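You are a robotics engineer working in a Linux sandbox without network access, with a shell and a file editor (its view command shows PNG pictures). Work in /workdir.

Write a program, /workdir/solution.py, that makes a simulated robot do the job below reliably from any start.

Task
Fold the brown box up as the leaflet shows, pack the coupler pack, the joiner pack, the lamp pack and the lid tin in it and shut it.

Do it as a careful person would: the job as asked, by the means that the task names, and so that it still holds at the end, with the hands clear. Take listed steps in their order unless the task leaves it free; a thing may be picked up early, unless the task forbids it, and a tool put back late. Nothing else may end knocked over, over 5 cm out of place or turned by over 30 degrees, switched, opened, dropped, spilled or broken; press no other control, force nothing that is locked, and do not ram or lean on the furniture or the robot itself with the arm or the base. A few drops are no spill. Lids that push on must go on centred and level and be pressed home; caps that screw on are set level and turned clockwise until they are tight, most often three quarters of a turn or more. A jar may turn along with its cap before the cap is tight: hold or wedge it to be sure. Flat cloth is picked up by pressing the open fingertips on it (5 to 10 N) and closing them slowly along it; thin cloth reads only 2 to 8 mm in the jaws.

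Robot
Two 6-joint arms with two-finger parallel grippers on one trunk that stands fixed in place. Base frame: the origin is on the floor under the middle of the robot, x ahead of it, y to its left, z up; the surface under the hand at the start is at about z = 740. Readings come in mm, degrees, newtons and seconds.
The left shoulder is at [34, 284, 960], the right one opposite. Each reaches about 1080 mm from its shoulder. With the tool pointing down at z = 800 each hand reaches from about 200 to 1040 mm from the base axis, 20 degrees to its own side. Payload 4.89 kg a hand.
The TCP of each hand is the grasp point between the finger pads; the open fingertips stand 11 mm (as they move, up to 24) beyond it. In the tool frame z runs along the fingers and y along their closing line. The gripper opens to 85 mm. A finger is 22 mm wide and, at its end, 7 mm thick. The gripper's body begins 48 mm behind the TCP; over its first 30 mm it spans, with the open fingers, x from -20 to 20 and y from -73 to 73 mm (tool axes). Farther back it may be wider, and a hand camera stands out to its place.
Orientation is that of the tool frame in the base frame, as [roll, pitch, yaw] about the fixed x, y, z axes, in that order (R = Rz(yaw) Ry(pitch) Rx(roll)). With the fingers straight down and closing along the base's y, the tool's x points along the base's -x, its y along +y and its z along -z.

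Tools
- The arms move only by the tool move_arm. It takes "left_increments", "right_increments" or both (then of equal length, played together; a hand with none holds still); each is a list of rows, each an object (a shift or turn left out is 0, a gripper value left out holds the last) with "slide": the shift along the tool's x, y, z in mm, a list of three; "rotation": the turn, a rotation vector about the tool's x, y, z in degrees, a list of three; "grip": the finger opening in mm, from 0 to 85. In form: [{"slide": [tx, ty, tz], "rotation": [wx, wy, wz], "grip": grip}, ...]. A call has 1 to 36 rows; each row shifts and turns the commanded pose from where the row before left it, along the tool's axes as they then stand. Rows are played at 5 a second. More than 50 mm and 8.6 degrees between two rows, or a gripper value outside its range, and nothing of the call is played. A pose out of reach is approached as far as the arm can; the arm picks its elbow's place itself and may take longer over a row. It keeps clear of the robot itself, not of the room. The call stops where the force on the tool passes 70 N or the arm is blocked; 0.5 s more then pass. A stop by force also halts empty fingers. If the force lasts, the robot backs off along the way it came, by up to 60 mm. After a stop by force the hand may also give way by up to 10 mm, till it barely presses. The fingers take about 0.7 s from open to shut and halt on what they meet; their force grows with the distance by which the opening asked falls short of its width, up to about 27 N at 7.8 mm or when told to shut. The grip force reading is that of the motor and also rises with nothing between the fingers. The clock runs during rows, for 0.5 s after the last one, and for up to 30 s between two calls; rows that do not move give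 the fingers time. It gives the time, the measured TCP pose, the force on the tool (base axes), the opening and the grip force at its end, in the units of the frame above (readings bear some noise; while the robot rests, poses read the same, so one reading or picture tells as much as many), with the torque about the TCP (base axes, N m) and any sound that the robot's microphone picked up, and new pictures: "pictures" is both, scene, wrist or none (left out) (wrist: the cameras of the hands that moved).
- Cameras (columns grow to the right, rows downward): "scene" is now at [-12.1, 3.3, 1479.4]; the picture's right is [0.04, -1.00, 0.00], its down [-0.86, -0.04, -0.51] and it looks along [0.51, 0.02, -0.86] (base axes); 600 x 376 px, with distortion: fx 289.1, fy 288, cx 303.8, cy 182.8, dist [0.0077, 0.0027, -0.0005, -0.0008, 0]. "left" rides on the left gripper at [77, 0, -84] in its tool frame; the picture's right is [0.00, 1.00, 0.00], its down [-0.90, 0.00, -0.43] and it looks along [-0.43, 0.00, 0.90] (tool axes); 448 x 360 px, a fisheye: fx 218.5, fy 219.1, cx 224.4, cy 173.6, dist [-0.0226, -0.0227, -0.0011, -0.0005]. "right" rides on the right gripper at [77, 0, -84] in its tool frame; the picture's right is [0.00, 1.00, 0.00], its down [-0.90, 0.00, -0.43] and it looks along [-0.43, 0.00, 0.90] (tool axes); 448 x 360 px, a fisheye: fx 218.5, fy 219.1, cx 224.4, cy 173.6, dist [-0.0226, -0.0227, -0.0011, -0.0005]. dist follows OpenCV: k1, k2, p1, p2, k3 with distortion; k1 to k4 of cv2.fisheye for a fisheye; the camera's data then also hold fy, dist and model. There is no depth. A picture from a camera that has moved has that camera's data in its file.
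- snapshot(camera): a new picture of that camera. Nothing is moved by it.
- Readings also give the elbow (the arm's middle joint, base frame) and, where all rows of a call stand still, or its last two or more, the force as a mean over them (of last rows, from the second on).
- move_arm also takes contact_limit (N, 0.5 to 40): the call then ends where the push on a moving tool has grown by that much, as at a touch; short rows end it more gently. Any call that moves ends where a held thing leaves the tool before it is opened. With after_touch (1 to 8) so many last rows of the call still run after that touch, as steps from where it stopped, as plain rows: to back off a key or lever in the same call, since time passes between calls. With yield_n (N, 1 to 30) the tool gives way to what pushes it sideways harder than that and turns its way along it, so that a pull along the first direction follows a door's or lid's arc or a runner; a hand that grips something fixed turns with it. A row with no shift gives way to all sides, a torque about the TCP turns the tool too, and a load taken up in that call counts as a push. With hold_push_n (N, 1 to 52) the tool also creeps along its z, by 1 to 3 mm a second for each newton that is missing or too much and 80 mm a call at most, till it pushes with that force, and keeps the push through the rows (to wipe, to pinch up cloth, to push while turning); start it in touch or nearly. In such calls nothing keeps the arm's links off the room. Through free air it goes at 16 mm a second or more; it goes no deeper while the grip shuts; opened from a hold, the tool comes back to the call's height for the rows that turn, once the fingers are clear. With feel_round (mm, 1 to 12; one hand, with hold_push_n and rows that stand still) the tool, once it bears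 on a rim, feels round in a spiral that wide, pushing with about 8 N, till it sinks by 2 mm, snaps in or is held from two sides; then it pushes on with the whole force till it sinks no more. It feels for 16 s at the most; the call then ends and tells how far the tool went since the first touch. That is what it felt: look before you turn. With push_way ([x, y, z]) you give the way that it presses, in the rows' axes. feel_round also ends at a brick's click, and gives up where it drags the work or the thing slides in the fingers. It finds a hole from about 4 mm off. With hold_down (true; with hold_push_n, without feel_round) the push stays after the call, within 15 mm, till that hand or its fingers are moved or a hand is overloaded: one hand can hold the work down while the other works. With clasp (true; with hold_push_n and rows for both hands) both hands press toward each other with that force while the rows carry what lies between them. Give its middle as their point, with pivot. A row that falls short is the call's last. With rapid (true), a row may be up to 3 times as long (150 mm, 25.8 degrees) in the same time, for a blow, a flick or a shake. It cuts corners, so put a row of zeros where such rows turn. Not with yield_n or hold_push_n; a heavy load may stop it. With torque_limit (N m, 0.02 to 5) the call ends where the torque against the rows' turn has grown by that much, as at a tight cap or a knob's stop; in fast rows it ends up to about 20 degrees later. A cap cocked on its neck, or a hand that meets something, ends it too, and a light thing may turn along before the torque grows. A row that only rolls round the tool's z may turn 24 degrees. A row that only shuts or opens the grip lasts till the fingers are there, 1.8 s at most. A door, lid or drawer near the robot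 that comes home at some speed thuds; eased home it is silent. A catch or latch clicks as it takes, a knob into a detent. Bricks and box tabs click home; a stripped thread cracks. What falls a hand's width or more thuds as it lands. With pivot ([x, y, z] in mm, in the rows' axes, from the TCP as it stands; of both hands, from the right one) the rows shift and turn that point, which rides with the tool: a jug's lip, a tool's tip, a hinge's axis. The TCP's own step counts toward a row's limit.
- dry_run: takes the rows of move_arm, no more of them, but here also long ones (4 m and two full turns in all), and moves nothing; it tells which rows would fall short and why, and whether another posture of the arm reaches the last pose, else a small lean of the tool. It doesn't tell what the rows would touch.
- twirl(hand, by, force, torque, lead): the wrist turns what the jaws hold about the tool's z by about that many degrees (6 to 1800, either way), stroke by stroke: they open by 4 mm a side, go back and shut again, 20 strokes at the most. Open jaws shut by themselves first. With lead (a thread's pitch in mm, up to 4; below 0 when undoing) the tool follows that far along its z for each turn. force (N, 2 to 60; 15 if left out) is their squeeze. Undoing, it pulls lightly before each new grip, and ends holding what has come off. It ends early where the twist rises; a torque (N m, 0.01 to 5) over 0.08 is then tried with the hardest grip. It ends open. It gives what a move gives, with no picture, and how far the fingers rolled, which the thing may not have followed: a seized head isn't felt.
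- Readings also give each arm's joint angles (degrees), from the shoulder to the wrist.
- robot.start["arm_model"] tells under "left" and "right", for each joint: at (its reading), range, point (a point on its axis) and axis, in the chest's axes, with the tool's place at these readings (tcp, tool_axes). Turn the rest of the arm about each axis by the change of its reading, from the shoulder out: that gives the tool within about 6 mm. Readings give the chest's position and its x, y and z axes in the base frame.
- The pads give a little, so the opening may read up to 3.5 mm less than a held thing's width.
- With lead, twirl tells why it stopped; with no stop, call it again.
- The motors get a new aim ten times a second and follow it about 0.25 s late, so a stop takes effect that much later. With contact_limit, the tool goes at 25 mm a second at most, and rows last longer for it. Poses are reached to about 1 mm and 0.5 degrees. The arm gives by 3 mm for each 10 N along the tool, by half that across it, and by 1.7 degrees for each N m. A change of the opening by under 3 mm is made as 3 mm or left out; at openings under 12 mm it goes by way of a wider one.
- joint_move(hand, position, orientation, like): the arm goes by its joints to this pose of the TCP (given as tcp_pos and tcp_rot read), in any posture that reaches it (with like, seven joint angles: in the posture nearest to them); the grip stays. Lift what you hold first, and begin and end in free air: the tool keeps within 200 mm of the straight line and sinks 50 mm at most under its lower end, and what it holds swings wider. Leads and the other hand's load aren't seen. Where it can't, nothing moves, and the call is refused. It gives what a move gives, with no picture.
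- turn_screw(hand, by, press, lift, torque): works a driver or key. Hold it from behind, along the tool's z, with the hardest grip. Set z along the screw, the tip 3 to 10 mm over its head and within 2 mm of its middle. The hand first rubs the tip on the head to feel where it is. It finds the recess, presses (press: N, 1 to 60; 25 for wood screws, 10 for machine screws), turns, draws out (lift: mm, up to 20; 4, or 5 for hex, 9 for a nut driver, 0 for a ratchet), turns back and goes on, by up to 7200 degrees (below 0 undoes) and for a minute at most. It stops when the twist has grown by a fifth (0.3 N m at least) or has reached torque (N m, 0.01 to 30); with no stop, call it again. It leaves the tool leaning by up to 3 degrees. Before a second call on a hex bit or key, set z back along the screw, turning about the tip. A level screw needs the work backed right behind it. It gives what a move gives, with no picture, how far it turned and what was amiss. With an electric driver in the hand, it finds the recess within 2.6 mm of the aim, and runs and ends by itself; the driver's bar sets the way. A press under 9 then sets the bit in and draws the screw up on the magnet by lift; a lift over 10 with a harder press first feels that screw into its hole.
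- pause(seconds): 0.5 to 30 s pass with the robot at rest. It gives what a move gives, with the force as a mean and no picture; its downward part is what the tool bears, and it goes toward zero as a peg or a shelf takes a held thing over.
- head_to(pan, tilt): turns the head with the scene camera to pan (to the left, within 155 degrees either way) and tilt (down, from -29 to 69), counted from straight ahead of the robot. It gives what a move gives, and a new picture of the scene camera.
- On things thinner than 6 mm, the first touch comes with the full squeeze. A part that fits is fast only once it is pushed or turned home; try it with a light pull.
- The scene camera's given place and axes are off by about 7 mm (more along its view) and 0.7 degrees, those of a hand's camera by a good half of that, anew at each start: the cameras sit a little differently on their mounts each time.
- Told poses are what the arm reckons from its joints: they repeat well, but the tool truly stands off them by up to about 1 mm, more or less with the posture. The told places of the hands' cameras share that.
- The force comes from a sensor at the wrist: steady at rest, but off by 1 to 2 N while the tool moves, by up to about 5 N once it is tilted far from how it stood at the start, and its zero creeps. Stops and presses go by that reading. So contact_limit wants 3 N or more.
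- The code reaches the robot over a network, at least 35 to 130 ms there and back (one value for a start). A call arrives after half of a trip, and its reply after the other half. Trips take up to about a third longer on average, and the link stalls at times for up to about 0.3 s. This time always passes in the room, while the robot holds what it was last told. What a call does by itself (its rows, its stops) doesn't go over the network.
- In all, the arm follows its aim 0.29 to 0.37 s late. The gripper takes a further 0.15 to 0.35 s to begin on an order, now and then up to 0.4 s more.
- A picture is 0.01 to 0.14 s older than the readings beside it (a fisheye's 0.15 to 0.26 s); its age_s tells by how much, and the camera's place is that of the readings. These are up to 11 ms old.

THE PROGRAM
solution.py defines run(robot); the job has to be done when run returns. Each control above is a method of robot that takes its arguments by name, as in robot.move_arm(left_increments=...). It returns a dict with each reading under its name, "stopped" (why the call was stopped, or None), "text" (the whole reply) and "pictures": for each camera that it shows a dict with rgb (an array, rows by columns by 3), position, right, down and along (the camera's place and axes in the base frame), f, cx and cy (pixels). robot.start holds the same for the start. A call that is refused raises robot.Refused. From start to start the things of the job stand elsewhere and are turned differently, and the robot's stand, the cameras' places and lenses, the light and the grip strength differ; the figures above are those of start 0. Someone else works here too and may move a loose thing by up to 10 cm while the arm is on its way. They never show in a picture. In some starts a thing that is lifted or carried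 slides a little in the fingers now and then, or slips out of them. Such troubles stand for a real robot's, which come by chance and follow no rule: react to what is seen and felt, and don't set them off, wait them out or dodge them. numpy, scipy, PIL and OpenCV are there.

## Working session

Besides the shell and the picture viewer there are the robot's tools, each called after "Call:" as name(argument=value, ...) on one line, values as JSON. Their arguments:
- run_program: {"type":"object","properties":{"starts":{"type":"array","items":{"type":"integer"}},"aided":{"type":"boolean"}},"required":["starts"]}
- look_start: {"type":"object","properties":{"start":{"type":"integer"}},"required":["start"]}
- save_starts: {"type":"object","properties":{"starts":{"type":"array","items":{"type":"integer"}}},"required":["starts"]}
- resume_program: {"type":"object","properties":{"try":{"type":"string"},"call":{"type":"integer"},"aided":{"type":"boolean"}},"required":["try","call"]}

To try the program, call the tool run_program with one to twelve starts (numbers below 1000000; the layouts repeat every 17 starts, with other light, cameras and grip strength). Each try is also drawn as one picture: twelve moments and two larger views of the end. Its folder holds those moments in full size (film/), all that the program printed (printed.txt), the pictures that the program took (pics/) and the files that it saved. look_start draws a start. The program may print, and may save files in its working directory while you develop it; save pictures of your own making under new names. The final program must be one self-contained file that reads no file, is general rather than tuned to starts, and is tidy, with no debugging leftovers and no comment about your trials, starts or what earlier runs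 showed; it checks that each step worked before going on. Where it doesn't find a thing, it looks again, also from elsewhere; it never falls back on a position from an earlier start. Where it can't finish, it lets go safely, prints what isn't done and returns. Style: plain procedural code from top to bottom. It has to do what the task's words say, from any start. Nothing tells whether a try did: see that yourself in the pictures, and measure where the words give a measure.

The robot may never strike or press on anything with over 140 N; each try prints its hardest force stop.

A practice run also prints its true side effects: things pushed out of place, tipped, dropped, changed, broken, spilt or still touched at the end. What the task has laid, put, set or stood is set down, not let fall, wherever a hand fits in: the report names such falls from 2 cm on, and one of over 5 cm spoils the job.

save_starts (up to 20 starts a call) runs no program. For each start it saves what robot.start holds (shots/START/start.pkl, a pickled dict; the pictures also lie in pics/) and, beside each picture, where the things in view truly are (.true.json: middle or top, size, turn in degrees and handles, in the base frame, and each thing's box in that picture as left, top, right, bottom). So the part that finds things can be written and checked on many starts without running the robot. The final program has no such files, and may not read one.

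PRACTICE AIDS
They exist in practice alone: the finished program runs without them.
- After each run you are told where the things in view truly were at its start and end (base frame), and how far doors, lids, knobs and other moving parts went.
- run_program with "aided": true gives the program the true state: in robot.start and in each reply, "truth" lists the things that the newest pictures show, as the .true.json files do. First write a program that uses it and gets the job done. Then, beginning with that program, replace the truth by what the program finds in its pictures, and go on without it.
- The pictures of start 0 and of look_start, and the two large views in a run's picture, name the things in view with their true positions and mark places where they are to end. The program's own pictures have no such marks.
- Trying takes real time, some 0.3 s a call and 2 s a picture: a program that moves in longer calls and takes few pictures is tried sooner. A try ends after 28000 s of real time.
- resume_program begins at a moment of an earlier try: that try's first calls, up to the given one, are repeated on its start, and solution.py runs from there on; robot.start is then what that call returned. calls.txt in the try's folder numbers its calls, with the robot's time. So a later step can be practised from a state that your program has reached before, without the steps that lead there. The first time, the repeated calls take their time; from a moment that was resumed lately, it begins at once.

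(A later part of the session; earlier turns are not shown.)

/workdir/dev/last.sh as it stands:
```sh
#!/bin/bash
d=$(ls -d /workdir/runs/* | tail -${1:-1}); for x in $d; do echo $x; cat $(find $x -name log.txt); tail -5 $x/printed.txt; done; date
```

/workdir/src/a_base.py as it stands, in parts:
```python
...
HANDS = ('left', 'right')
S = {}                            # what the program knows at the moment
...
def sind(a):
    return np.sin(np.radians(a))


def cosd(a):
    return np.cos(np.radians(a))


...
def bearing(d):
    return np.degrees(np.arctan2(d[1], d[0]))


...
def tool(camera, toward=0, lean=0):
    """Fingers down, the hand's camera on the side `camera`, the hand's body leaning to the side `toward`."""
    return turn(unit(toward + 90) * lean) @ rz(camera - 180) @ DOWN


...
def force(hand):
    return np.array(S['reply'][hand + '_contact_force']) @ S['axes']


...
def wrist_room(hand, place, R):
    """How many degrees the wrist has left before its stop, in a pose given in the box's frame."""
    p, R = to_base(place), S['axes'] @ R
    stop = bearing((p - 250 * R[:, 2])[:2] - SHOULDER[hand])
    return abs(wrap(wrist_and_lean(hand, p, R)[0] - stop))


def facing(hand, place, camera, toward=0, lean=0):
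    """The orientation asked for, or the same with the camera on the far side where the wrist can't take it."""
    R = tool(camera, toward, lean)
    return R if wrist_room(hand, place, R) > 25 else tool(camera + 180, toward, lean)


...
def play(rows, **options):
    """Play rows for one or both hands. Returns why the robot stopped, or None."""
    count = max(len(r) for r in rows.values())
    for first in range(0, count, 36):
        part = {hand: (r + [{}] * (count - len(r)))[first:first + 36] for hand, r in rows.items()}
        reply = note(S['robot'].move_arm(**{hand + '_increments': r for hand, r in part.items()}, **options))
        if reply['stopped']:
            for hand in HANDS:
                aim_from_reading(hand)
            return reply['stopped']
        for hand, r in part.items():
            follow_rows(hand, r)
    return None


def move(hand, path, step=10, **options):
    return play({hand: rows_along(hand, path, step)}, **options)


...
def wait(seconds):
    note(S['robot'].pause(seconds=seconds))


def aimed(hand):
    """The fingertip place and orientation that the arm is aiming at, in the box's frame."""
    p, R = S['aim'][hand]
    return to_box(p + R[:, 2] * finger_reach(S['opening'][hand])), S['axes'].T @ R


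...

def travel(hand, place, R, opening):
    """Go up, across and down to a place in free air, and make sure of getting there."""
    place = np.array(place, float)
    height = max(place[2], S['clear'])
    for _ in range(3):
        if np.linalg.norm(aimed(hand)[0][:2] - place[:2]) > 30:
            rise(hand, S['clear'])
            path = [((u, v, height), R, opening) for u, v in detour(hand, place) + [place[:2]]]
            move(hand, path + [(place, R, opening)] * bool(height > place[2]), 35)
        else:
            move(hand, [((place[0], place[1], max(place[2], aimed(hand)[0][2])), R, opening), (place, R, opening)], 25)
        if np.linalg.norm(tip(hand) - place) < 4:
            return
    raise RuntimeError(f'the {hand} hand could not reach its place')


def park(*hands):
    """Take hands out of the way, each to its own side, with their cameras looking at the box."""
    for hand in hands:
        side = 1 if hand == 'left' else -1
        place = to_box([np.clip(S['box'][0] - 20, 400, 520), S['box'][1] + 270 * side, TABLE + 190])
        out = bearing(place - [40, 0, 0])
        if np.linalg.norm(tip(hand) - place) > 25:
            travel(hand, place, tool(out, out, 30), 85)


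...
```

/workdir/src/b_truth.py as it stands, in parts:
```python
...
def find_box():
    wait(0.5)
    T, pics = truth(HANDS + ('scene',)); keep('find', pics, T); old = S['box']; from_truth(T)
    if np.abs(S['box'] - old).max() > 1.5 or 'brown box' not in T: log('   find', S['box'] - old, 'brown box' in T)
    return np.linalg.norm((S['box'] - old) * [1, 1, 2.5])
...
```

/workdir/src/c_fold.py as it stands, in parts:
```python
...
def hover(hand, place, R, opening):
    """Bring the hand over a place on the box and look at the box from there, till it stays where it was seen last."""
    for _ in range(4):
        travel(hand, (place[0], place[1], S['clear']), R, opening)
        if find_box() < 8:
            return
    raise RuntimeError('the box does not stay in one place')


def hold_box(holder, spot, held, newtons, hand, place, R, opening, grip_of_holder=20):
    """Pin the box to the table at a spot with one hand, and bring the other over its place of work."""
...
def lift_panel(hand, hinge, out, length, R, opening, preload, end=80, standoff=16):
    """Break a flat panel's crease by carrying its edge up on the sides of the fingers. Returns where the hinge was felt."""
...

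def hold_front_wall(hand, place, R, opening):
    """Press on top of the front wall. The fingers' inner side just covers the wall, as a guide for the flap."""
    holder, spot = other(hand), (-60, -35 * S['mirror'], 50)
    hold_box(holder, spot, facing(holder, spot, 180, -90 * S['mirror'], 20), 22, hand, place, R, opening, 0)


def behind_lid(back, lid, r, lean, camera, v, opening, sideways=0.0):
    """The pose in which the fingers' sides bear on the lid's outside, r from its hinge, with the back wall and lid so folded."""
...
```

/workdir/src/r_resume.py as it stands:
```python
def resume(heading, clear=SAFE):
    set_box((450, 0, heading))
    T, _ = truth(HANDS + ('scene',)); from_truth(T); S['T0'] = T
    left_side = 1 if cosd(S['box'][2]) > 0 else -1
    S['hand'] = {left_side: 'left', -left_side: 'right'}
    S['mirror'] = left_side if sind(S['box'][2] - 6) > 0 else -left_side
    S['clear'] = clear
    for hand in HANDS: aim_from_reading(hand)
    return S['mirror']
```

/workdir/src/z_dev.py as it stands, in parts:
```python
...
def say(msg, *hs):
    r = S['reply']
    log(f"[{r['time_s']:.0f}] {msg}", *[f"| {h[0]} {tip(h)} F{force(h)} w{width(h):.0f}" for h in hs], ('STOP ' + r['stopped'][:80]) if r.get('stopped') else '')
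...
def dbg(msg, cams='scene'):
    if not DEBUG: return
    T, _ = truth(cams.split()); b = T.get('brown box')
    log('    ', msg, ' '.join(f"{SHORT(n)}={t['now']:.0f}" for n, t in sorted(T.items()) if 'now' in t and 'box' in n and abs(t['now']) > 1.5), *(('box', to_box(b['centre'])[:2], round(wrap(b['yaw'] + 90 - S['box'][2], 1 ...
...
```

Call:
run_program(starts=[0,1,4], aided=true)

```text
start 0: the program ran to its end; ended at 660 s after 437 calls; force stops 0; side effects: spares box roll is still touched; spares box lid is still touched; spares box flap is still touched; picture: runs/048_start0/film.png
truly, at the start (base frame, mm): brown box middle [433.0, -70.0, 741.0], turned -86.0 degrees; coupler pack middle [382.0, 185.0, 749.0], turned -80.0 degrees; brown box inside top [435.0, -70.0, 743.0], turned -86.0 degrees; joiner pack middle [504.0, 131.0, 749.0], turned 135.0 degrees; lamp pack middle [571.0, -254.0, 749.0], turned -46.0 degrees; lid tin middle [400.0, -284.0, 749.0], turned 128.0 degrees; folded red t-shirt middle [390.0, -487.0, 771.0], turned 1.0 degrees; brown box left back ear middle [506.0, 49.0, 741.0], turned to 0.0 degrees (shut 90.0, open 0.0); folded red t-shirt middle [397.0, -477.0, 750.0], turned -1.0 degrees; brown box left lid wing middle [587.0, 44.0, 741.0], turned to 0.0 degrees (shut 90.0, open 0.0); brown box left side middle [426.0, 44.0, 741.0], turned to 0.0 degrees (shut 90.0, open 0.0); brown box right back ear middle [522.0, -178.0, 741.0], turned to 0.0 degrees (shut 90.0, open 0.0); brown box right side middle [441.0, -184.0, 741.0], turned to 0.0 degrees (shut 90.0, open 0.0); brown box right lid wing middle [601.0, -162.0, 741.0], turned to 0.0 degrees (shut 90.0, open 0.0); brown box left front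 ear middle [341.0, 38.0, 741.0], turned to -0.0 degrees (shut 90.0, open 0.0); brown box right front ear middle [357.0, -189.0, 741.0], turned to -0.0 degrees (shut 90.0, open 0.0)
truly, at the end (base frame, mm): brown box middle [432.0, -77.0, 741.0], turned -92.0 degrees; joiner pack middle [412.0, -40.0, 752.0], turned 88.0 degrees; lamp pack middle [410.0, -114.0, 752.0], turned -92.0 degrees; lid tin middle [459.0, -118.0, 752.0], turned 122.0 degrees; brown box wall top middle [376.0, -75.0, 787.0], turned to 84.6 degrees (shut 90.0, open 0.0); brown box lid middle [462.0, -77.0, 822.0], turned to 60.9 degrees (shut 90.0, open 0.0); brown box front wall middle [373.0, -75.0, 764.0], turned to 89.3 degrees (shut 90.0, open 0.0); brown box inner wall middle [380.0, -75.0, 765.0], turned to 94.8 degrees (shut 90.0, open 0.0); brown box lid flap middle [404.0, -76.0, 856.0], turned to 49.7 degrees (shut 90.0, open 0.0); brown box right lid wing middle [446.0, -163.0, 811.0], turned to 95.0 degrees (shut 90.0, open 0.0); brown box left lid wing middle [451.0, 9.0, 811.0], turned to 93.3 degrees (shut 90.0, open 0.0); brown box left side middle [435.0, 15.0, 764.0], turned to 88.9 degrees (shut 90.0, open 0.0); brown box right back ear middle [487.0, -145.0, 764.0], turned to 88.4 degrees (shut 90.0, open 0.0); brown box back wall middle [497.0, -78.0, 763.0], turned to 76.8 degrees (shut 90.0, open 0.0); brown box right side middle [430.0, -169.0, 764.0], turned to 88.9 degrees (shut 90.0, open 0.0); box leaflet middle [837.0, -37.0, 873.0], turned -77.0 degrees
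truly, parts that move: brown box left back ear turns from 90 (shut) to 0 (open) degrees: 0 at the start, -3.2 to 153.1 on the way, 88.4 at the end; brown box left lid wing turns from 90 (shut) to 0 (open) degrees: 0 at the start, 0 to 163.9 on the way, 93.3 at the end; brown box left side turns from 90 (shut) to 0 (open) degrees: 0 at the start, 0 to 136 on the way, 88.9 at the end; brown box right back ear turns from 90 (shut) to 0 (open) degrees: 0 at the start, -2.2 to 154.5 on the way, 88.4 at the end; brown box right side turns from 90 (shut) to 0 (open) degrees: 0 at the start, 0 to 135.5 on the way, 88.9 at the end; brown box right lid wing turns from 90 (shut) to 0 (open) degrees: 0 at the start, 0 to 166.6 on the way, 95 at the end; brown box left front ear turns from 90 (shut) to 0 (open) degrees: -0 at the start, -3.2 to 153.9 on the way, 89.6 at the end; brown box right front ear turns from 90 (shut) to 0 (open) degrees: -0 at the start, -2.2 to 153.3 on the way, 89.5 at the end
Not done: lid jam

start 1: the program ran to its end; ended at 725 s after 454 calls; force stops 1, the hardest at 70 N; side effects: none; picture: runs/048_start1/film.png
truly, at the start (base frame, mm): brown box middle [463.0, -20.0, 741.0], turned 118.0 degrees; coupler pack middle [286.0, 218.0, 749.0], turned 138.0 degrees; brown box inside top [462.0, -20.0, 743.0], turned 118.0 degrees; joiner pack middle [288.0, 105.0, 749.0], turned -80.0 degrees; lamp pack middle [556.0, -216.0, 749.0], turned -88.0 degrees; lid tin middle [251.0, -219.0, 749.0], turned -34.0 degrees; box leaflet middle [784.0, 63.0, 873.0], turned -92.0 degrees; brown box inner wall middle [580.0, 44.0, 741.0], turned to 0.0 degrees (shut 90.0, open 0.0); brown box right front ear middle [483.0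, 121.0, 741.0], turned to -0.0 degrees (shut 90.0, open 0.0); red t-shirt middle [734.0, -550.0, 743.0], its own corners (two of the hem, then the upper outer ends) [[474.0, -368.0, 742.0], [474.0, -732.0, 745.0], [861.0, -824.0, 745.0], [861.0, -276.0, 743.0]], the middle of its top edge [958.0, -550.0, 742.0], 100% lying open; brown box wall top middle [558.0, 32.0, 741.0], turned to -0.0 degrees (shut 90.0, open 0.0); brown box front wall middle [535.0, 19.0, 741.0], turned to -0.0 degrees (shut 90.0, open 0.0); brown box right side middle [409.0, 81.0, 741.0], turned to 0.0 degrees (shut 90.0, open 0.0); brown box left front ear middle [592.0, -80.0, 741.0], turned to -0.0 degrees (shut 90.0, open 0.0); folded red t-shirt middle [340.0, -437.0, 771.0], turned 1.0 degrees; folded red t-shirt middle [347.0, -428.0, 750.0], turned -1.0 degrees
truly, at the end (base frame, mm): brown box middle [505.0, 1.0, 741.0], turned 118.0 degrees; coupler pack middle [301.0, 278.0, 749.0], turned 135.0 degrees; brown box inside top [503.0, 0.0, 743.0], turned 118.0 degrees; joiner pack middle [539.0, -21.0, 752.0], turned 118.0 degrees; lamp pack middle [504.0, 46.0, 752.0], turned -62.0 degrees; lid tin middle [460.0, 26.0, 752.0], turned -4.0 degrees; brown box left lid wing middle [408.0, -146.0, 782.0], turned to 95.5 degrees (shut 90.0, open 0.0); brown box right side middle [462.0, 82.0, 764.0], turned to 88.6 degrees (shut 90.0, open 0.0); brown box left back ear middle [485.0, -85.0, 765.0], turned to 86.9 degrees (shut 90.0, open 0.0); folded red t-shirt middle [340.0, -437.0, 771.0], turned 1.0 degrees; brown box left side middle [547.0, -81.0, 764.0], turned to 88.6 degrees (shut 90.0, open 0.0); folded red t-shirt middle [347.0, -428.0, 750.0], turned -1.0 degrees; brown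 box lid flap middle [322.0, -95.0, 797.0], turned to 78.4 degrees (shut 90.0, open 0.0); brown box lid middle [367.0, -71.0, 766.0], turned to 0.1 degrees (shut 90.0, open 0.0); brown box wall top middle [554.0, 27.0, 787.0], turned to 79.1 degrees (shut 90.0, open 0.0); brown box right back ear middle [423.0, 33.0, 765.0], turned to 87.1 degrees (shut 90.0, open 0.0)
truly, parts that move: brown box inner wall turns from 90 (shut) to 0 (open) degrees: 0 at the start, 0 to 144.6 on the way, 99.8 at the end; brown box right front ear turns from 90 (shut) to 0 (open) degrees: -0 at the start, -1.5 to 152.8 on the way, 89.6 at the end; brown box wall top turns from 90 (shut) to 0 (open) degrees: -0 at the start, -0 to 83.2 on the way, 79.1 at the end; brown box front wall turns from 90 (shut) to 0 (open) degrees: -0 at the start, -0.1 to 90.6 on the way, 89.4 at the end; brown box right side turns from 90 (shut) to 0 (open) degrees: 0 at the start, 0 to 135 on the way, 88.6 at the end; brown box left front ear turns from 90 (shut) to 0 (open) degrees: -0 at the start, -2.7 to 155.5 on the way, 89.6 at the end; brown box left lid wing turns from 90 (shut) to 0 (open) degrees: 0 at the start, 0 to 166.8 on the way, 95.5 at the end; brown box left back ear turns from 90 (shut) to 0 (open) degrees: 0 at the start, -2.7 to 153.2 on the way, 86.9 at the end

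start 4: the program ran to its end; ended at 448 s after 273 calls; force stops 0; side effects: spares box lid is still touched; picture: runs/048_start4/film.png
truly, at the start (base frame, mm): brown box middle [634.0, -9.0, 741.0], turned -41.0 degrees; coupler pack middle [361.0, 76.0, 749.0], turned 122.0 degrees; brown box inside top [635.0, -8.0, 743.0], turned -41.0 degrees; joiner pack middle [458.0, 99.0, 749.0], turned -108.0 degrees; lamp pack middle [857.0, -75.0, 749.0], turned -135.0 degrees; lid tin middle [729.0, -230.0, 749.0], turned -30.0 degrees; brown box right front ear middle [666.0, -147.0, 741.0], turned to -0.0 degrees (shut 90.0, open 0.0); brown box left lid wing middle [660.0, 181.0, 741.0], turned to 0.0 degrees (shut 90.0, open 0.0); brown box inner wall middle [548.0, -110.0, 741.0], turned to -0.0 degrees (shut 90.0, open 0.0); brown box left back ear middle [600.0, 127.0, 741.0], turned to 0.0 degrees (shut 90.0, open 0.0); brown box wall top middle [564.0, -91.0, 741.0], turned to -0.0 degrees (shut 90.0, open 0.0); brown box front wall middle [581.0, -71.0, 741.0], turned to -0.0 degrees (shut 90.0, open 0.0); brown box right side middle [721.0, -83.0, 741.0], turned to 0.0 degrees (shut 90.0, open 0.0); brown box left side middle [547.0, 65.0, 741.0], turned to 0.0 degrees (shut 90.0, open 0.0); brown box lid middle [737.0, 111.0, 741.0], turned to -0.0 degrees (shut 90.0, open 0.0); brown box lid flap middle [784.0, 166.0, 741.0], turned to 0.0 degrees (shut 90.0, open 0.0)
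truly, at the end (base frame, mm): brown box middle [643.0, -10.0, 742.0], turned -40.0 degrees; coupler pack middle [361.0, 76.0, 749.0], turned 122.0 degrees; brown box inside top [644.0, -9.0, 743.0], turned -40.0 degrees; joiner pack middle [458.0, 99.0, 749.0], turned -108.0 degrees; lamp pack middle [857.0, -75.0, 749.0], turned -135.0 degrees; lid tin middle [729.0, -230.0, 749.0], turned -30.0 degrees; brown box left lid wing middle [680.0, 168.0, 758.0], turned to 94.2 degrees (shut 90.0, open 0.0); brown box lid middle [745.0, 111.0, 741.0], turned to 0.1 degrees (shut 90.0, open 0.0); brown box lid flap middle [781.0, 155.0, 759.0], turned to 79.5 degrees (shut 90.0, open 0.0); brown box back wall middle [696.0, 52.0, 741.0], turned to -0.2 degrees (shut 90.0, open 0.0); brown box left back ear middle [628.0, 76.0, 764.0], turned to 88.6 degrees (shut 90.0, open 0.0); brown box right lid wing middle [826.0, 47.0, 742.0], turned to 0.6 degrees (shut 90.0, open 0.0); brown box right back ear middle [731.0, -9.0, 765.0], turned to 87.4 degrees (shut 90.0, open 0.0); brown box left side middle [572.0, 49.0, 764.0], turned to 88.7 degrees (shut 90.0, open 0.0); brown box right side middle [714.0, -69.0, 764.0], turned to 88.7 degrees (shut 90.0, open 0.0); brown box inner wall middle [610.0, -51.0, 766.0], turned to 99.0 degrees (shut 90.0, open 0.0)
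truly, parts that move: brown box right front ear turns from 90 (shut) to 0 (open) degrees: -0 at the start, -2.1 to 153.2 on the way, 89.6 at the end; brown box left lid wing turns from 90 (shut) to 0 (open) degrees: 0 at the start, 0 to 164.8 on the way, 94.2 at the end; brown box inner wall turns from 90 (shut) to 0 (open) degrees: -0 at the start, -0 to 146.8 on the way, 99 at the end; brown box left back ear turns from 90 (shut) to 0 (open) degrees: 0 at the start, -1.2 to 155.4 on the way, 88.6 at the end; brown box wall top turns from 90 (shut) to 0 (open) degrees: -0 at the start, -0 to 81.6 on the way, 80 at the end; brown box front wall turns from 90 (shut) to 0 (open) degrees: -0 at the start, -0.1 to 90.6 on the way, 89.4 at the end; brown box right side turns from 90 (shut) to 0 (open) degrees: 0 at the start, 0 to 135.4 on the way, 88.7 at the end; brown box left side turns from 90 (shut) to 0 (open) degrees: 0 at the start, 0 to 134.8 on the way, 88.7 at the end
Not done: the right hand could not reach its place
```

```bash
cd /workdir && for d in $(ls -d runs/* | tail -3); do echo == $d; grep -c . $d/log.txt; sed -n '/pinched/,$p' $d/log.txt | grep -v '(-6\|straddle\|scooped' | cut -c1-130 | sed 's/LBE.*RS=..//'; tail -3 $d/printed.txt; done
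```

```text
== runs/048_start0
109
     pinched FW=91 IW=120  WT=59 box [0. 0.] 0.0
[304] press clicks 0 | r [-56.5 -65.2  53.8] F[-5.8  0.3 41.1] w0 | l [-56.7  14.3  20.5] F[ 3.  -1.   0.9] w9 
[305] grip 6 clicks 0 | r [-56.3 -65.3  53.5] F[-5.8  0.1 43.2] w0 | l [-56.8  14.4  20.4] F[ 3.1 -1.4  1. ] w9 
[307] grip 9 clicks 2 | r [-55.4 -65.2  52.2] F[-3.4  0.4 42.8] w0 | l [-56.6  14.6  20.7] F[ 2.  -0.1  0.2] w10 
     pressed FW=90 IW=98  WT=82 box [-1.1 -0.9] 0.0
[329] hold | l [120.1  -1.    6.9] F[-4.6  3.7 36.9] w21 
[344] catch 1 2 edge off 0.2 | r [259.8   0.7   0.8] F[13.3  3.1  0.4] w37 
[347] lifted | r [226.8   0.5  38.4] F[ 4.3 -0.9  7.6] w37 
[364] overfolded 5.6 | r [205.2   1.   22. ] F[ 4.7 -0.2  3.6] w36 
     flap  box [0. 0.] 0.0
[385] hold | l [160.8  34.6   5.2] F[-3.   2.6 30.3] w21 
[395] catch 0 2 edge off 1.1 | r [ 171.5 -135.1    0.5] F[  0.4 -11.2   2.2] w14 
[398] lifted | r [ 172.  -103.2   34.8] F[ 0.5 -2.6  1.6] w14 
[410] overfolded 2.0 | r [171.3 -73.    9.1] F[-1.4  0.2  2.8] w14 
     wing IW=98  box [0. 0.] 0.0
[427] hold | r [160.8 -35.1   5.1] F[-5.5 -0.6 30.5] w22 
[438] catch 0 2 edge off 0.5 | l [172.6 134.5   0.3] F[ 0.9 10.7  5.8] w14 
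[441] lifted | l [172.5 102.7  34. ] F[1.8 2.9 1.8] w14 
[452] overfolded 2.9 | l [172.9  72.8  10.4] F[ 1.6 -0.2  3.5] w14 
     wing IW=98  box [ 1.  -0.1] 0.0
[474] hold | l [-58.4  35.2  48.6] F[-1.1  3.5 23. ] w0 
[486] catch 1 1 edge off 0.1 | r [225.   19.7   0.3] F[6.7 0.1 4.4] w36 
[489] lifted | r [140.4  19.8 135.5] F[ 1.6 -0.   1.1] w36 
     back lifted BW=13 FW=91 IW=98  WT=81 box [0. 0.] 0.0
[506] back up | r [ 71.2  19.2 133.5] F[ 2.1 -0.1  0.2] w36 
     back up BW=41 FW=91 IW=98 LBE=87 LLW=94 LS=89 lid=7 flap=79 RLW=95 WT=81 box [0. 0.] 0.0
     coupler pack [-38.9 260.4   9. ] -84 0
[528] closing | l [-39.  260.8   4.9] F[0.5 0.2 0.3] w62 
[529] gripped | l [-39.1 260.8   5.1] F[0.7 0.1 0.7] w62 
[534] carried | l [27.6 35.  81.7] F[ 0.4  0.4 -0.2] w62 
     coupler pack [27.5 35.2 86. ] -90 0
[539] set down | l [27.7 35.   8. ] F[0.2 0.6 1.6] w62 STOP stopped in row 6 (left hand): the force on the tool changed by as much
[541] opened | l [27.6 35.   8.4] F[1.  0.1 0.8] w67 
     coupler pack [27.5 35.2 12. ] -90 0
     lid tin [ -53.7 -208.8    9. ] -56 0
[556] closing | r [ -53.7 -208.5    4.8] F[0.3 0.9 0.5] w45 
[557] gripped | r [ -53.7 -208.5    4.7] F[0.2 0.7 0.8] w44 
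[562] carried | r [ 27.6 -41.1  81.2] F[-1.   0.6  0.2] w44 
     lid tin [ 28.2 -41.1  85. ] -56 0
[567] set down | r [ 27.1 -41.2   7.7] F[-0.1  0.3  0.9] w44 STOP stopped in row 6 (right hand): the force on the tool changed by 
[568] opened | r [ 26.9 -41.2   7.4] F[-0.1  0.3  0.8] w50 
     lid tin [ 28.2 -41.1  12. ] -56 0
     joiner pack [140.1 196.7   9. ] -52 0
[585] closing | l [140.3 196.3   5.2] F[1.1 0.3 0.2] w60 
[586] gripped | l [140.3 196.3   5.3] F[1.  0.5 0.7] w60 
[591] carried | l [-21.   35.9  82.4] F[ 0.9  0.4 -0.3] w60 
     joiner pack [-21.6  35.6  86. ] -90 0
[596] set down | l [-21.2  36.1   8.4] F[ 1.  -0.4  0.5] w60 STOP stopped in row 6 (left hand): the force on the tool changed by a
[598] opened | l [-21.1  36.3   8.9] F[ 0.6 -0.1 -0.1] w65 
     joiner pack [-21.6  35.6  12. ] -90 0
     lamp pack [ 119.  -190.8    9. ] -50 0
[613] closing | r [ 119.  -190.8    5.1] F[-0.3  0.2  0.2] w53 
[615] gripped | r [ 119.1 -190.8    5.3] F[-0.1  0.2  1. ] w51 
[620] carried | r [-21.5 -38.6  81.8] F[-0.4  0.4  0.4] w51 
     lamp pack [-21.7 -38.6  87. ] -90 0
[625] set down | r [-20.9 -38.4   7.9] F[0.4 0.2 0.8] w51 STOP stopped in row 6 (right hand): the force on the tool changed by as 
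[626] opened | r [-21.  -38.4   8. ] F[0.  0.4 0.5] w57 
     lamp pack [-21.7 -38.6  12. ] -90 0
[643] hold | l [-58.6  34.7  48.6] F[-0.   3.7 22.2] w0 
[657] lid 50 | r [ 14.2 -31.  107.7] F[18.7 -1.  19.8] w0 | l [-59.7  35.2  48. ] F[-8.6  3.3 22.8] w0 
      BW=90 FW=89 IW=95  WT=84 box [-1.1 -0.9] -1.0
[658] lid 54 | r [  9.5 -33.6 100.7] F[18.1 -9.6 11.6] w0 | l [-62.9  36.4  48.2] F[-14.8   6.1  23.3] w0 
      BW=77 FW=89 IW=95  WT=85 box [-6.3 -3.6] -5.0
[660] lid 58 | r [  8.5 -33.6  99.8] F[21.2 -9.9 22.5] w0 | l [-63.1  36.5  48.2] F[-17.2   6.6  22.1] w0 
      BW=77 FW=89 IW=95  WT=85 box [-7.3 -3.5] -6.0
NOT DONE lid jam
[660] fail | l [-63.1  36.5  48.2] F[-17.2   6.6  22.1] w0 | r [  8.5 -33.6  99.8] F[21.2 -9.9 22.5] w0 
     fail BW=77 FW=89 IW=95 LLW=93 LS=89 lid=61 flap=50 RBE=88 RLW=95 RS=89 WT=85 box [-7.3 -3.5] -6.0
Not done: lid jam
== runs/048_start1
122
     pinched FW=91 IW=120  WT=60 box [-0.9  0.5] 0.0
[312] press clicks 0 | r [-61.5  65.   53.7] F[ 4.5 -3.6 41.9] w0 | l [-59.1 -14.6  18.3] F[-1.9  2.7  0.6] w9 
[314] grip 6 clicks 0 | r [-61.7  65.   52.6] F[ 4.5 -3.6 42.2] w0 | l [-58.8 -14.5  18.2] F[-1.9  2.2  0.7] w10 
[316] grip 9 clicks 2 | r [-61.6  65.3  51.9] F[ 4.9 -2.7 43.8] w0 | l [-58.8 -14.6  19. ] F[-1.2  1.6  1.7] w10 
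     pressed FW=90 IW=99  WT=81 box [-2.6  1.4] 0.0
   find [4. 0. 0.] True
[339] hold | l [120.   1.   7.] F[ 6.7 -3.9 40.1] w22 
[352] catch 0 2 edge off 0.2 | r [259.8  -0.2   0.2] F[15.4 -0.   7.6] w36 
[355] lifted | r [225.1   0.2  34.4] F[ 3.7 -1.4  0.7] w36 
[372] overfolded 3.6 | r [203.2   0.   21.9] F[ 1.9 -0.1  3.4] w36 
     flap IW=99  box [-3.1  0.5] 0.0
   find [3. 0. 0.] True
[393] hold | l [160.  -34.3   5.2] F[-0.4 -5.6 30.8] w20 
[402] catch 0 1 edge off 0.6 | r [172.8 134.6   0.3] F[1.9 9.3 2.3] w14 
[406] lifted | r [172.5 103.1  34.9] F[1.  2.6 1.5] w14 
[416] overfolded 2.8 | r [173.   72.3   9. ] F[-0.3 -0.1  2.5] w14 
     wing IW=100  box [0. 0.] 0.0
[433] hold | r [159.2  35.1   5.1] F[ 4.2 -2.5 30. ] w21 
[446] catch 1 2 edge off 0.9 | l [ 172.1 -134.9    0.2] F[  1.3 -12.9   9.5] w14 
[449] lifted | l [ 172.  -102.6   35.9] F[ 0.5 -2.7  2.3] w14 
[460] overfolded 1.9 | l [172.4 -72.8   9.4] F[-0.1 -0.3  3. ] w14 
     wing IW=100  box [-0.9  0.5] 0.0
[482] hold | l [-60.3 -35.1  49.1] F[ 0.9 -2.8 17.9] w0 
[492] catch 0 1 edge off -2.3 | r [222.6 -19.7   0.3] F[6.3 0.5 3.6] w36 
[495] lifted | r [139.6 -19.9 135.4] F[ 2.3 -1.   0.2] w36 
     back lifted BW=10 FW=90 IW=100  WT=79 box [-14.8  -0.1] 0.0
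[513] back up | r [ 71.4 -19.2 133.3] F[ 1.9 -0.7 -0.8] w36 
     back up BW=14 FW=90 IW=100 LLW=96 flap=78 RBE=87 RLW=95 RS=89 WT=79 box [-29.1  -1.5] 0.0
   find [25. 15.  0.] True
     coupler pack [  83.4 -296.9    9. ] -70 0
[538] closing | l [  83.2 -297.3    5.2] F[ 0.1 -0.4  0.6] w62 
[539] gripped | l [  83.1 -297.3    3.4] F[-0.1 -0.3  0.7] w53 
[549] carried | l [27.2 33.8 79.7] F[-0.  -0.4  0.7] w53 
     coupler pack [  42.  -342.8    9. ] -73 0
[554] set down | l [27.4 34.6  3.2] F[ 0.2 -0.3  1.9] w53 STOP stopped in row 6 (left hand): the force on the tool changed by as m
[556] opened | l [27.4 34.4  3.5] F[ 0.1 -0.6  1.2] w67 
     coupler pack [  42.  -342.8    9. ] -73 0
     lid tin [319.4  72.5   9. ] -62 0
[572] closing | r [319.3  73.    5. ] F[ 0.4 -1.4 -0.5] w45 
[574] gripped | r [319.2  73.1   5.1] F[ 0.1 -1.2 -0.2] w44 
[579] carried | r [ 26.5 -41.8  80.5] F[ 0.6 -0.1 -0.8] w44 
     lid tin [ 27.6 -41.8  84. ] -32 0
[584] set down | r [ 26.6 -41.4   7.8] F[ 0.5 -0.5  0.3] w44 STOP stopped in row 6 (right hand): the force on the tool changed by 
[586] opened | r [ 26.7 -41.2   7.9] F[ 1.7 -0.7 -0.1] w50 
     lid tin [ 26.7 -41.4  12. ] -32 0
     joiner pack [ 134.7 -196.2    9. ] 72 0
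[602] closing | l [ 134.7 -196.1    4.6] F[ 0.2 -0.5  0.2] w60 
[604] gripped | l [ 134.7 -196.1    4.8] F[ 0.3 -0.3  0.5] w60 
[612] carried | l [-20.7  36.6  81.8] F[ 0.3 -0.3  0. ] w60 
     joiner pack [-20.6  35.9  86. ] -90 1
[617] set down | l [-21.   35.8   7.7] F[ 0.5 -0.7  1. ] w60 STOP stopped in row 6 (left hand): the force on the tool changed by a
[619] opened | l [-21.1  36.1   8. ] F[ 0.5 -0.4  0.8] w65 
     joiner pack [-20.6  35.9  12. ] -90 0
     lamp pack [ 48.7 213.1   9. ] 64 0
[634] closing | r [ 49.1 213.2   4.9] F[-0.1 -0.8 -0.5] w52 
[636] gripped | r [ 49.1 213.2   5.1] F[ 0.4 -0.9  0. ] w51 
[641] carried | r [-20.9 -38.5  81.6] F[ 1.2 -0.5 -0.2] w51 
     lamp pack [-20.7 -38.8  86. ] -90 0
[646] set down | r [-21.  -38.9   8.2] F[ 0.7 -0.2  0.2] w51 STOP stopped in row 6 (right hand): the force on the tool changed by 
[648] opened | r [-21.  -38.9   8.1] F[ 0.7 -1.  -0.1] w58 
     lamp pack [-20.7 -38.8  12. ] -90 0
[665] hold | l [-60.3 -34.7  49.1] F[ 0.5 -2.5 18.6] w0 
[679] lid 50 | r [ 6.  30.6 97.7] F[ 1.2 -0.1 -1.3] w0 | l [-60.4 -34.2  49. ] F[ 1.2 -2.4 22.2] w0 
      BW=14 FW=90 IW=100  WT=79 box [0. 0.] 0.0
[681] lid 54 | r [ 2.7 30.6 92.8] F[ 1.6 -0.2 -1.5] w0 | l [-60.4 -34.2  49. ] F[ 1.2 -1.9 22.1] w0 
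      BW=14 FW=90 IW=100  WT=79 box [0. 0.] 0.0
[682] lid 58 | r [-0.1 30.5 88.3] F[ 1.1  0.1 -0.7] w0 | l [-60.4 -34.2  49. ] F[ 1.2 -2.1 22.3] w0 
      BW=14 FW=90 IW=100  WT=79 box [0. 0.] 0.0
[683] lid 63 | r [-4.2 30.6 83.5] F[ 1.   0.  -1.3] w0 | l [-60.5 -34.2  49. ] F[ 1.6 -0.2 22.1] w0 
      BW=14 FW=90 IW=100  WT=79 box [0. 0.] 0.0
[685] lid 69 | r [-7.6 30.  75.6] F[ 1.  -0.3 -0.2] w0 | l [-60.5 -34.2  49. ] F[ 1.5  0.1 21.6] w0 
      BW=14 FW=90 IW=100  WT=79 box [0. 0.] 0.0
[686] lid 75 | r [-10.3  30.2  67.6] F[ 0.9  0.3 -1.7] w0 | l [-60.5 -34.2  49. ] F[ 1.6  0.2 21.7] w0 
      BW=14 FW=90 IW=100  WT=79 box [0. 0.] 0.0
[691] press 44 | r [-13.4  29.7  43.5] F[ 0.5  0.5 -0.8] w0 
[692] press 40 | r [-14.2  29.9  39.4] F[ 0.4  0.  -0.7] w0 
[693] press 37 | r [-14.7  29.8  36.5] F[ 0.6  0.3 -1.1] w0 
[694] press 35 | r [-14.4  29.7  35.3] F[ 1.   0.2 -1. ] w0 
[695] press 33 | r [-13.7  29.6  32.5] F[ 0.1 -0.2 -0.7] w0 
     pressed BW=14 FW=89 IW=100  WT=79 box [-7.7 -3.8] 0.0
   find [5. 7. 0.] True
     end  WT=79 box [0. 0.] 0.0
== runs/048_start4
62
     pinched FW=91 IW=121  WT=59 box [0. 0.] 0.0
[316] press clicks 0 | l [-58.2  64.5  53.9] F[-2.3  7.9 42.4] w0 | r [-56.7 -15.8  21.9] F[ 0.9 -2.4  0.3] w9 
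[318] grip 6 clicks 0 | l [-58.   64.3  53.6] F[-2.3  7.4 44.3] w0 | r [-56.8 -16.   21.8] F[ 1.7 -2.1  0.3] w9 
[319] grip 9 clicks 2 | l [-57.3  64.3  52.4] F[-0.6  6.7 41.3] w0 | r [-56.6 -15.4  22.1] F[-0.2 -0.1 -0.3] w10 
     pressed FW=90 IW=99  WT=81 box [-0.8 -0.6] 0.0
[342] hold | r [120.5  -1.6   7.6] F[-8.2  2.1 35.3] w21 
[356] catch 0 2 edge off 0.4 | l [260.   -0.8   0.5] F[14.  -0.2  1. ] w36 
[359] lifted | l [225.6  -0.7  38.2] F[4.1 0.2 6.4] w36 
[377] overfolded 5.4 | l [205.1  -1.6  22.3] F[5.6 1.1 2.3] w36 
     flap  box [0. 0.] 0.0
[397] hold | r [161.  -34.8   5.5] F[-7.   4.1 29.3] w21 
[408] catch 1 1 edge off 1.1 | l [172.  135.1   0.3] F[-0.7 11.1  4.9] w14 
[411] lifted | l [172.3 103.4  34.3] F[0.8 3.8 1.5] w14 
[423] overfolded 3.1 | l [172.2  72.6   9.7] F[ 0.3 -0.7  3.1] w14 
     wing IW=99  WT=80 box [ 1.3 -1.5] 0.0
   find [2. 0. 0.] True
[441] hold | l [160.1  34.9   5.3] F[-3.5  6.8 30.5] w21 
NOT DONE the right hand could not reach its place
[447] fail | l [160.2  34.8   5.3] F[-3.9  7.  32.9] w21 | r [ 165.7 -137.4  115.6] F[ 0.1 -0.1  0.3] w14 
     fail IW=99  box [0. 0.] 0.0
Not done: the right hand could not reach its place
```

```bash
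cd /workdir && grep -h "STOP" runs/048_start1/log.txt | grep -v "set down\|(-6" | cut -c1-300; cat > dev/lastpics.py <<'EOF'
import sys, glob
from PIL import Image
ims = []
for spec in sys.argv[1:]:
    d, cam, k = spec.split(':')
    ims.append(Image.open(sorted(glob.glob(f'/workdir/runs/{d}/pics/*{cam}*.png'), key=lambda f: int(f.split('/')[-1].split('_')[0]))[int(k)]).convert('RGB'))
W = sum(i.width for i in ims); m = Image.new('RGB', (W, max(i.height for i in ims))); x = 0
for i in ims: m.paste(i, (x, 0)); x += i.width
m.save('/workdir/v/m.png')
EOF
python3 dev/lastpics.py 048_start4:scene:-1 048_start0:scene:-1 048_start0:left:-1
```

```text
(no output)
```

View /workdir/v/m.png

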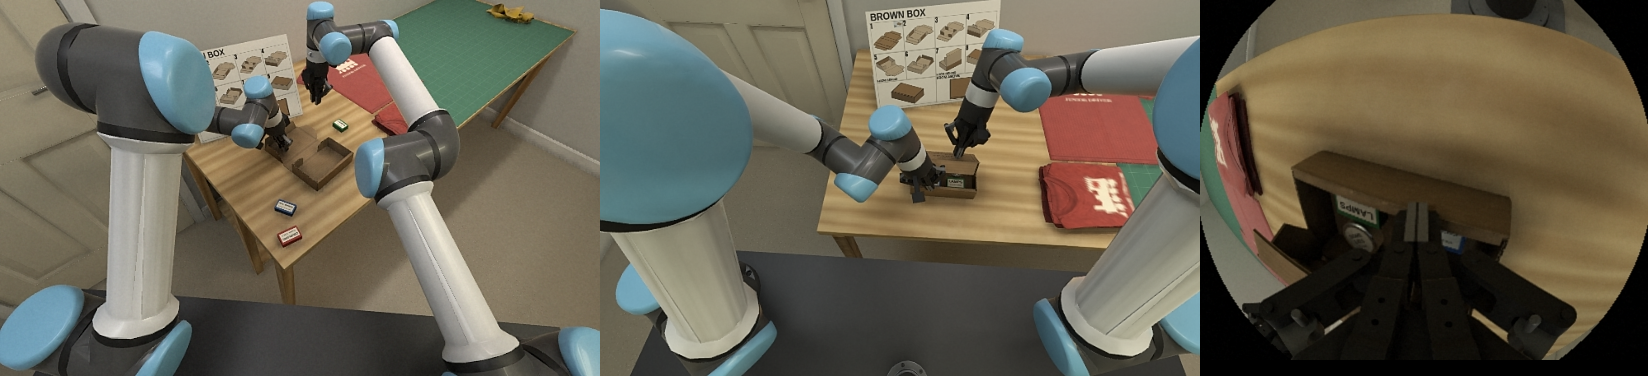

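```bash
cd /workdir && python3 - <<'EOF'
s = open('src/c_fold.py').read()
a = s.index('def hold_front_wall')
s = s[:a] + '''def behind_lid(back, lid, r, lean, camera, v, opening):
    """The pose in which the fingers bear on the lid's outside, r from its hinge, with the back wall and lid so folded."""
    t, half = back + lid, 11 * abs(cosd(camera)) + 7 * abs(sind(camera))
    along, n = np.array([cosd(t), sind(t)]), np.array([sind(t), -cosd(t)])
    p = np.array([59.3 + 45 * cosd(back), 1.5 + 45 * sind(back)]) + r * along
    p = p + n * (1.5 + 2 * half * max(0, sind(t + lean - 180))) + half * np.array([cosd(lean), -sind(lean)])
    if t < 90 - lean:
        p = p + (108 - r) * (along - [sind(lean), cosd(lean)])
    return np.array([p[0], v, p[1]]), tool(camera, 0, lean), opening


def raise_back_wall():
    m = S['mirror']
    hand, holder = S['hand'][m], S['hand'][-m]
    spot, R = (0, -10 * m, 3), facing(hand, (200, 0, 0), 180)
    hold_box(holder, spot, facing(holder, spot, 180, 180, 18), 35, hand, (240, 0), R, 36)
    camera = bearing(R[:, 0])
    lift_panel(hand, (59.3, 0), 0, 154.6, R, 36, 7, end=62, standoff=26)
    dbg('back lifted')
    p, R, _ = behind_lid(15, 0, 92, 25, camera, 0, 36)
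    move(hand, [((235, 0, 140), R, 36), ((235, 0, p[2] + 25), R, 36), (p + [15, 0, 0], R, 36)], 25)
    move(hand, [behind_lid(b, 0, 92, 25, camera, 0, 36) for b in range(15, 91, 5)], 20)
    wait(8)
    say('back up', hand)
    move(hand, [behind_lid(b, 0, 92, 25, camera, 0, 36) for b in range(85, 29, -5)], 20)
    S['angles'].update({'back': 42, 'lid': 5})
    S['clear'] = 165
    dbg('back up')


def shut_lid():
    """One hand pushes the lid over. The other first keeps the box from sliding, then tucks the flap in."""
    m = S['mirror']
    hand, guide = S['hand'][m], S['hand'][-m]
    upright = facing(guide, (-72, 0, 0), 180)
    camera = max((35, -35), key=lambda c: wrist_room(hand, (100, 0, 100), tool(c)))

    def at(back, lid, r=80, lean=25):
        return behind_lid(back, lid, r, lean, camera, 0, 0)

    park(hand)
    hover(guide, (-90, 0), upright, 50)
    travel(guide, (-84, 0, 60), upright, 50)
    move(guide, [((-84, 0, 36), upright, 50), ((-72.3, 0, 36), upright, 50)], 8)
    p, R, _ = at(30, 0, 92)
    travel(hand, p + [22, 0, 25], R, 0)
    move(hand, [(p + [8, 0, 0], R, 0)] + [at(b, 0, 92) for b in range(30, 80, 10)] + [at(90, 0)], 15)
    move(hand, [at(90, lid) for lid in (10, 20, 30, 40, 50, 56)])
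    say('lid 56', hand, guide); dbg('', 'left right scene')
    move(guide, [((-74, 0, 38), upright, 50), ((-74, 0, 53), upright, 50)], 5)
    move(hand, [at(90, 63)], 4)
    say('lid 63', hand, guide); dbg('', 'left right scene')
    free = force(hand)
    move(guide, [((-57.5, 0, 53), upright, 50)], 4)
    say('tucked', hand, guide); dbg('', 'left right scene')
    for lid in (67, 71, 75):
        move(hand, [at(90, lid)], 4)
        say(f'lid {lid}', hand, guide); dbg('', 'left right scene')
        if np.linalg.norm(force(hand) - free) > 14:
            return False
    move(guide, [((-64, 0, 55), upright, 50), ((-110, 0, 70), upright, 50)], 12)
    dbg('guide off', 'left right scene')
    move(hand, [at(90, lid, 82, lean) for lid, lean in [(79, 18), (83, 11), (87, 5), (90, 0)]], 4)
    place, R = aimed(hand)
    free = force(hand)
    for z in (44, 40, 37, 35, 33):
        move(hand, [((place[0], place[1], z), R, 0)], 3)
        say(f'press {z}', hand)
        if (force(hand) - free)[2] > 21:
            break
    wait(15)
    dbg('pressed', hand)
    move(hand, [((place[0], place[1], 50), R, 0)], 2)
    move(hand, [((place[0], place[1], 70), R, 0)], 5)
    return True
'''
s = s.replace('''        travel(hand, (place[0], place[1], S['clear']), R, opening)
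        if find_box''', '''        travel(hand, (place[0], place[1], S['clear']), R, opening, 40)
        if find_box''')
open('src/c_fold.py', 'w').write(s)
s = open('src/a_base.py').read()
s = s.replace("def travel(hand, place, R, opening):", "def travel(hand, place, R, opening, within=4):").replace("- place) < 4:", "- place) < within:")
s = s.replace("travel(hand, place, tool(out, out, 30), 85)", "travel(hand, place, tool(out, out, 30), 85, 40)")
s = s.replace("""        if reply['stopped']:
""", """        if reply['stopped']:
            if 'held thing' not in reply['stopped'] and 'changed by' not in reply['stopped']: say('!!', *rows)
""")
open('src/a_base.py', 'w').write(s)
EOF
cat > src/x.py <<'EOF'
def job():
    m = resume(4, 165)
    shut_lid()
    park(*HANDS); find_box()
    dbg('end', 'left right scene')
EOF
dev/build.sh a_base.py b_truth.py c_fold.py d_pack.py e_job.py z_dev.py r_resume.py x.py; awk '$2>626 && $2<644' runs/048_start0/calls.txt | tr '\n' ';'
```

```text
403 626.2 s move_arm;404 627.9 s move_arm;405 628.9 s pause;406 629.0 s snapshot;407 630.5 s move_arm;408 633.4 s move_arm;409 634.4 s pause;410 634.5 s snapshot;411 634.5 s snapshot;412 634.6 s snapshot;413 637.5 s move_arm;414 638.5 s pause;415 638.6 s snapshot;416 638.6 s snapshot;417 638.7 s snapshot;418 640.4 s move_arm;419 641.7 s move_arm;420 643.2 s move_arm;
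```

Call:
resume_program(try="048_start0", call=412, aided=true)

```text
start 0: the program ran to its end; ended at 705 s after 62 calls; force stops 0; side effects: none; picture: runs/049_start0/film.png
truly, at the start (base frame, mm): brown box middle [433.0, -70.0, 741.0], turned -86.0 degrees; coupler pack middle [382.0, 185.0, 749.0], turned -80.0 degrees; brown box inside top [435.0, -70.0, 743.0], turned -86.0 degrees; joiner pack middle [504.0, 131.0, 749.0], turned 135.0 degrees; lamp pack middle [571.0, -254.0, 749.0], turned -46.0 degrees; lid tin middle [400.0, -284.0, 749.0], turned 128.0 degrees; folded red t-shirt middle [390.0, -487.0, 771.0], turned 1.0 degrees; brown box left back ear middle [506.0, 49.0, 741.0], turned to 0.0 degrees (shut 90.0, open 0.0); folded red t-shirt middle [397.0, -477.0, 750.0], turned -1.0 degrees; brown box left lid wing middle [587.0, 44.0, 741.0], turned to 0.0 degrees (shut 90.0, open 0.0); brown box left side middle [426.0, 44.0, 741.0], turned to 0.0 degrees (shut 90.0, open 0.0); brown box right back ear middle [522.0, -178.0, 741.0], turned to 0.0 degrees (shut 90.0, open 0.0); brown box right side middle [441.0, -184.0, 741.0], turned to 0.0 degrees (shut 90.0, open 0.0); brown box right lid wing middle [601.0, -162.0, 741.0], turned to 0.0 degrees (shut 90.0, open 0.0); brown box left front ear middle [341.0, 38.0, 741.0], turned to -0.0 degrees (shut 90.0, open 0.0); brown box right front ear middle [357.0, -189.0, 741.0], turned to -0.0 degrees (shut 90.0, open 0.0)
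truly, at the end (base frame, mm): brown box middle [437.0, -73.0, 741.0], turned -86.0 degrees; coupler pack middle [462.0, -35.0, 752.0], turned -86.0 degrees; brown box inside top [438.0, -72.0, 743.0], turned -86.0 degrees; joiner pack middle [413.0, -38.0, 752.0], turned 94.0 degrees; lamp pack middle [418.0, -112.0, 752.0], turned -86.0 degrees; lid tin middle [467.0, -111.0, 752.0], turned 128.0 degrees; folded red t-shirt middle [390.0, -487.0, 771.0], turned 1.0 degrees; brown box left lid wing middle [498.0, 18.0, 832.0], turned to 93.6 degrees (shut 90.0, open 0.0); folded red t-shirt middle [397.0, -477.0, 750.0], turned -1.0 degrees; brown box right lid wing middle [510.0, -153.0, 832.0], turned to 95.2 degrees (shut 90.0, open 0.0); brown box right side middle [443.0, -164.0, 764.0], turned to 88.7 degrees (shut 90.0, open 0.0); brown box left side middle [430.0, 19.0, 764.0], turned to 88.7 degrees (shut 90.0, open 0.0); brown box left back ear middle [489.0, -2.0, 764.0], turned to 87.2 degrees (shut 90.0, open 0.0); brown box right back ear middle [497.0, -135.0, 764.0], turned to 88.1 degrees (shut 90.0, open 0.0); brown box lid flap middle [499.0, -68.0, 888.0], turned to 72.5 degrees (shut 90.0, open 0.0); brown box lid middle [520.0, -67.0, 830.0], turned to 43.2 degrees (shut 90.0, open 0.0)
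truly, parts that move: brown box left back ear turns from 90 (shut) to 0 (open) degrees: 0 at the start, -3.2 to 153.1 on the way, 87.2 at the end; brown box left lid wing turns from 90 (shut) to 0 (open) degrees: 0 at the start, 0 to 163.9 on the way, 93.6 at the end; brown box left side turns from 90 (shut) to 0 (open) degrees: 0 at the start, 0 to 136 on the way, 88.7 at the end; brown box right back ear turns from 90 (shut) to 0 (open) degrees: 0 at the start, -2.2 to 154.5 on the way, 88.1 at the end; brown box right side turns from 90 (shut) to 0 (open) degrees: 0 at the start, 0 to 135.5 on the way, 88.7 at the end; brown box right lid wing turns from 90 (shut) to 0 (open) degrees: 0 at the start, 0 to 166.6 on the way, 95.2 at the end; brown box left front ear turns from 90 (shut) to 0 (open) degrees: -0 at the start, -3.2 to 153.9 on the way, 89.6 at the end; brown box right front ear turns from 90 (shut) to 0 (open) degrees: -0 at the start, -2.2 to 153.3 on the way, 89.6 at the end
```

```bash
cd /workdir && dev/last.sh | cut -c1-170 | sed -E 's/ (L|R)(BE|FE|S)=[0-9]+//g'
```

```text
/workdir/runs/049_start0
[655] lid 56 | r [ 6.  -0.2 87.5] F[1.7 0.2 1.8] w0 | l [-72.7  -0.2  35.7] F[-1.4  0.4 -0.3] w50 
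      BW=91 FW=90 LLW=94 lid=54 flap=80 RLW=95 WT=81 box [-1.   0.1] 0.0
[658] lid 63 | r [ 0.9 -0.  78.6] F[1.8 1.  2. ] w0 | l [-73.8  -0.3  53.2] F[0.6 1.  0.3] w50 
      BW=91 FW=89 IW=98 lid=62 flap=80 RLW=95 WT=80 box [-1.   0.1] 0.0
[660] tucked | r [ 1.2 -0.  79.1] F[2.2 1.3 2.7] w0 | l [-63.4   0.3  52.7] F[-1.7  0.4 -0.7] w50 
      BW=90 FW=89 IW=98 lid=61 flap=96 RLW=95 WT=80 box [-1.   0.1] 0.0
[661] lid 67 | r [ 1.1 -0.  78.9] F[2.4 1.4 2.7] w0 | l [-63.4   0.3  52.7] F[-1.5  0.2 -0.4] w50 
      BW=90 FW=89 IW=98 lid=61 flap=96 RLW=95 WT=80 box [-1.   0.1] 0.0
[662] lid 71 | r [ 1.1 -0.  78.9] F[2.6 1.5 2.8] w0 | l [-63.4   0.3  52.7] F[-1.6  0.  -0.7] w50 
      BW=90 FW=89 IW=98 lid=61 flap=96 RLW=95 WT=80 box [-1.   0.1] 0.0
[663] lid 75 | r [ 1.1 -0.  78.9] F[2.4 1.6 2.7] w0 | l [-63.4   0.3  52.7] F[-1.5 -0.1 -0.4] w50 
      BW=90 FW=89 IW=98 lid=61 flap=96 RLW=95 WT=80 box [-1.   0.1] 0.0
     guide off BW=90 FW=89 lid=62 flap=80 RLW=95 WT=80 box [-1.   0.1] 0.0
[670] press 44 | r [-3.3  0.2 63.9] F[0.8 0.8 1.9] w0 
[671] press 40 | r [-3.3  0.2 63.9] F[1.  0.9 2.1] w0 
[672] press 37 | r [-3.3  0.1 63.8] F[0.7 0.9 2. ] w0 
[672] press 35 | r [-3.3  0.1 63.8] F[1.  0.8 1.9] w0 
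[673] press 33 | r [-3.3  0.1 63.8] F[0.7 0.6 2.1] w0 
     pressed BW=90 FW=89 lid=75 flap=72 RLW=95 WT=80 box [-3.1 -0.8] 0.0
   find [-2. -1.  0.] True
     end LLW=94 lid=43 flap=72 RLW=95 box [0. 0.] 0.0
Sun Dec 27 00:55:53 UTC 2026
```

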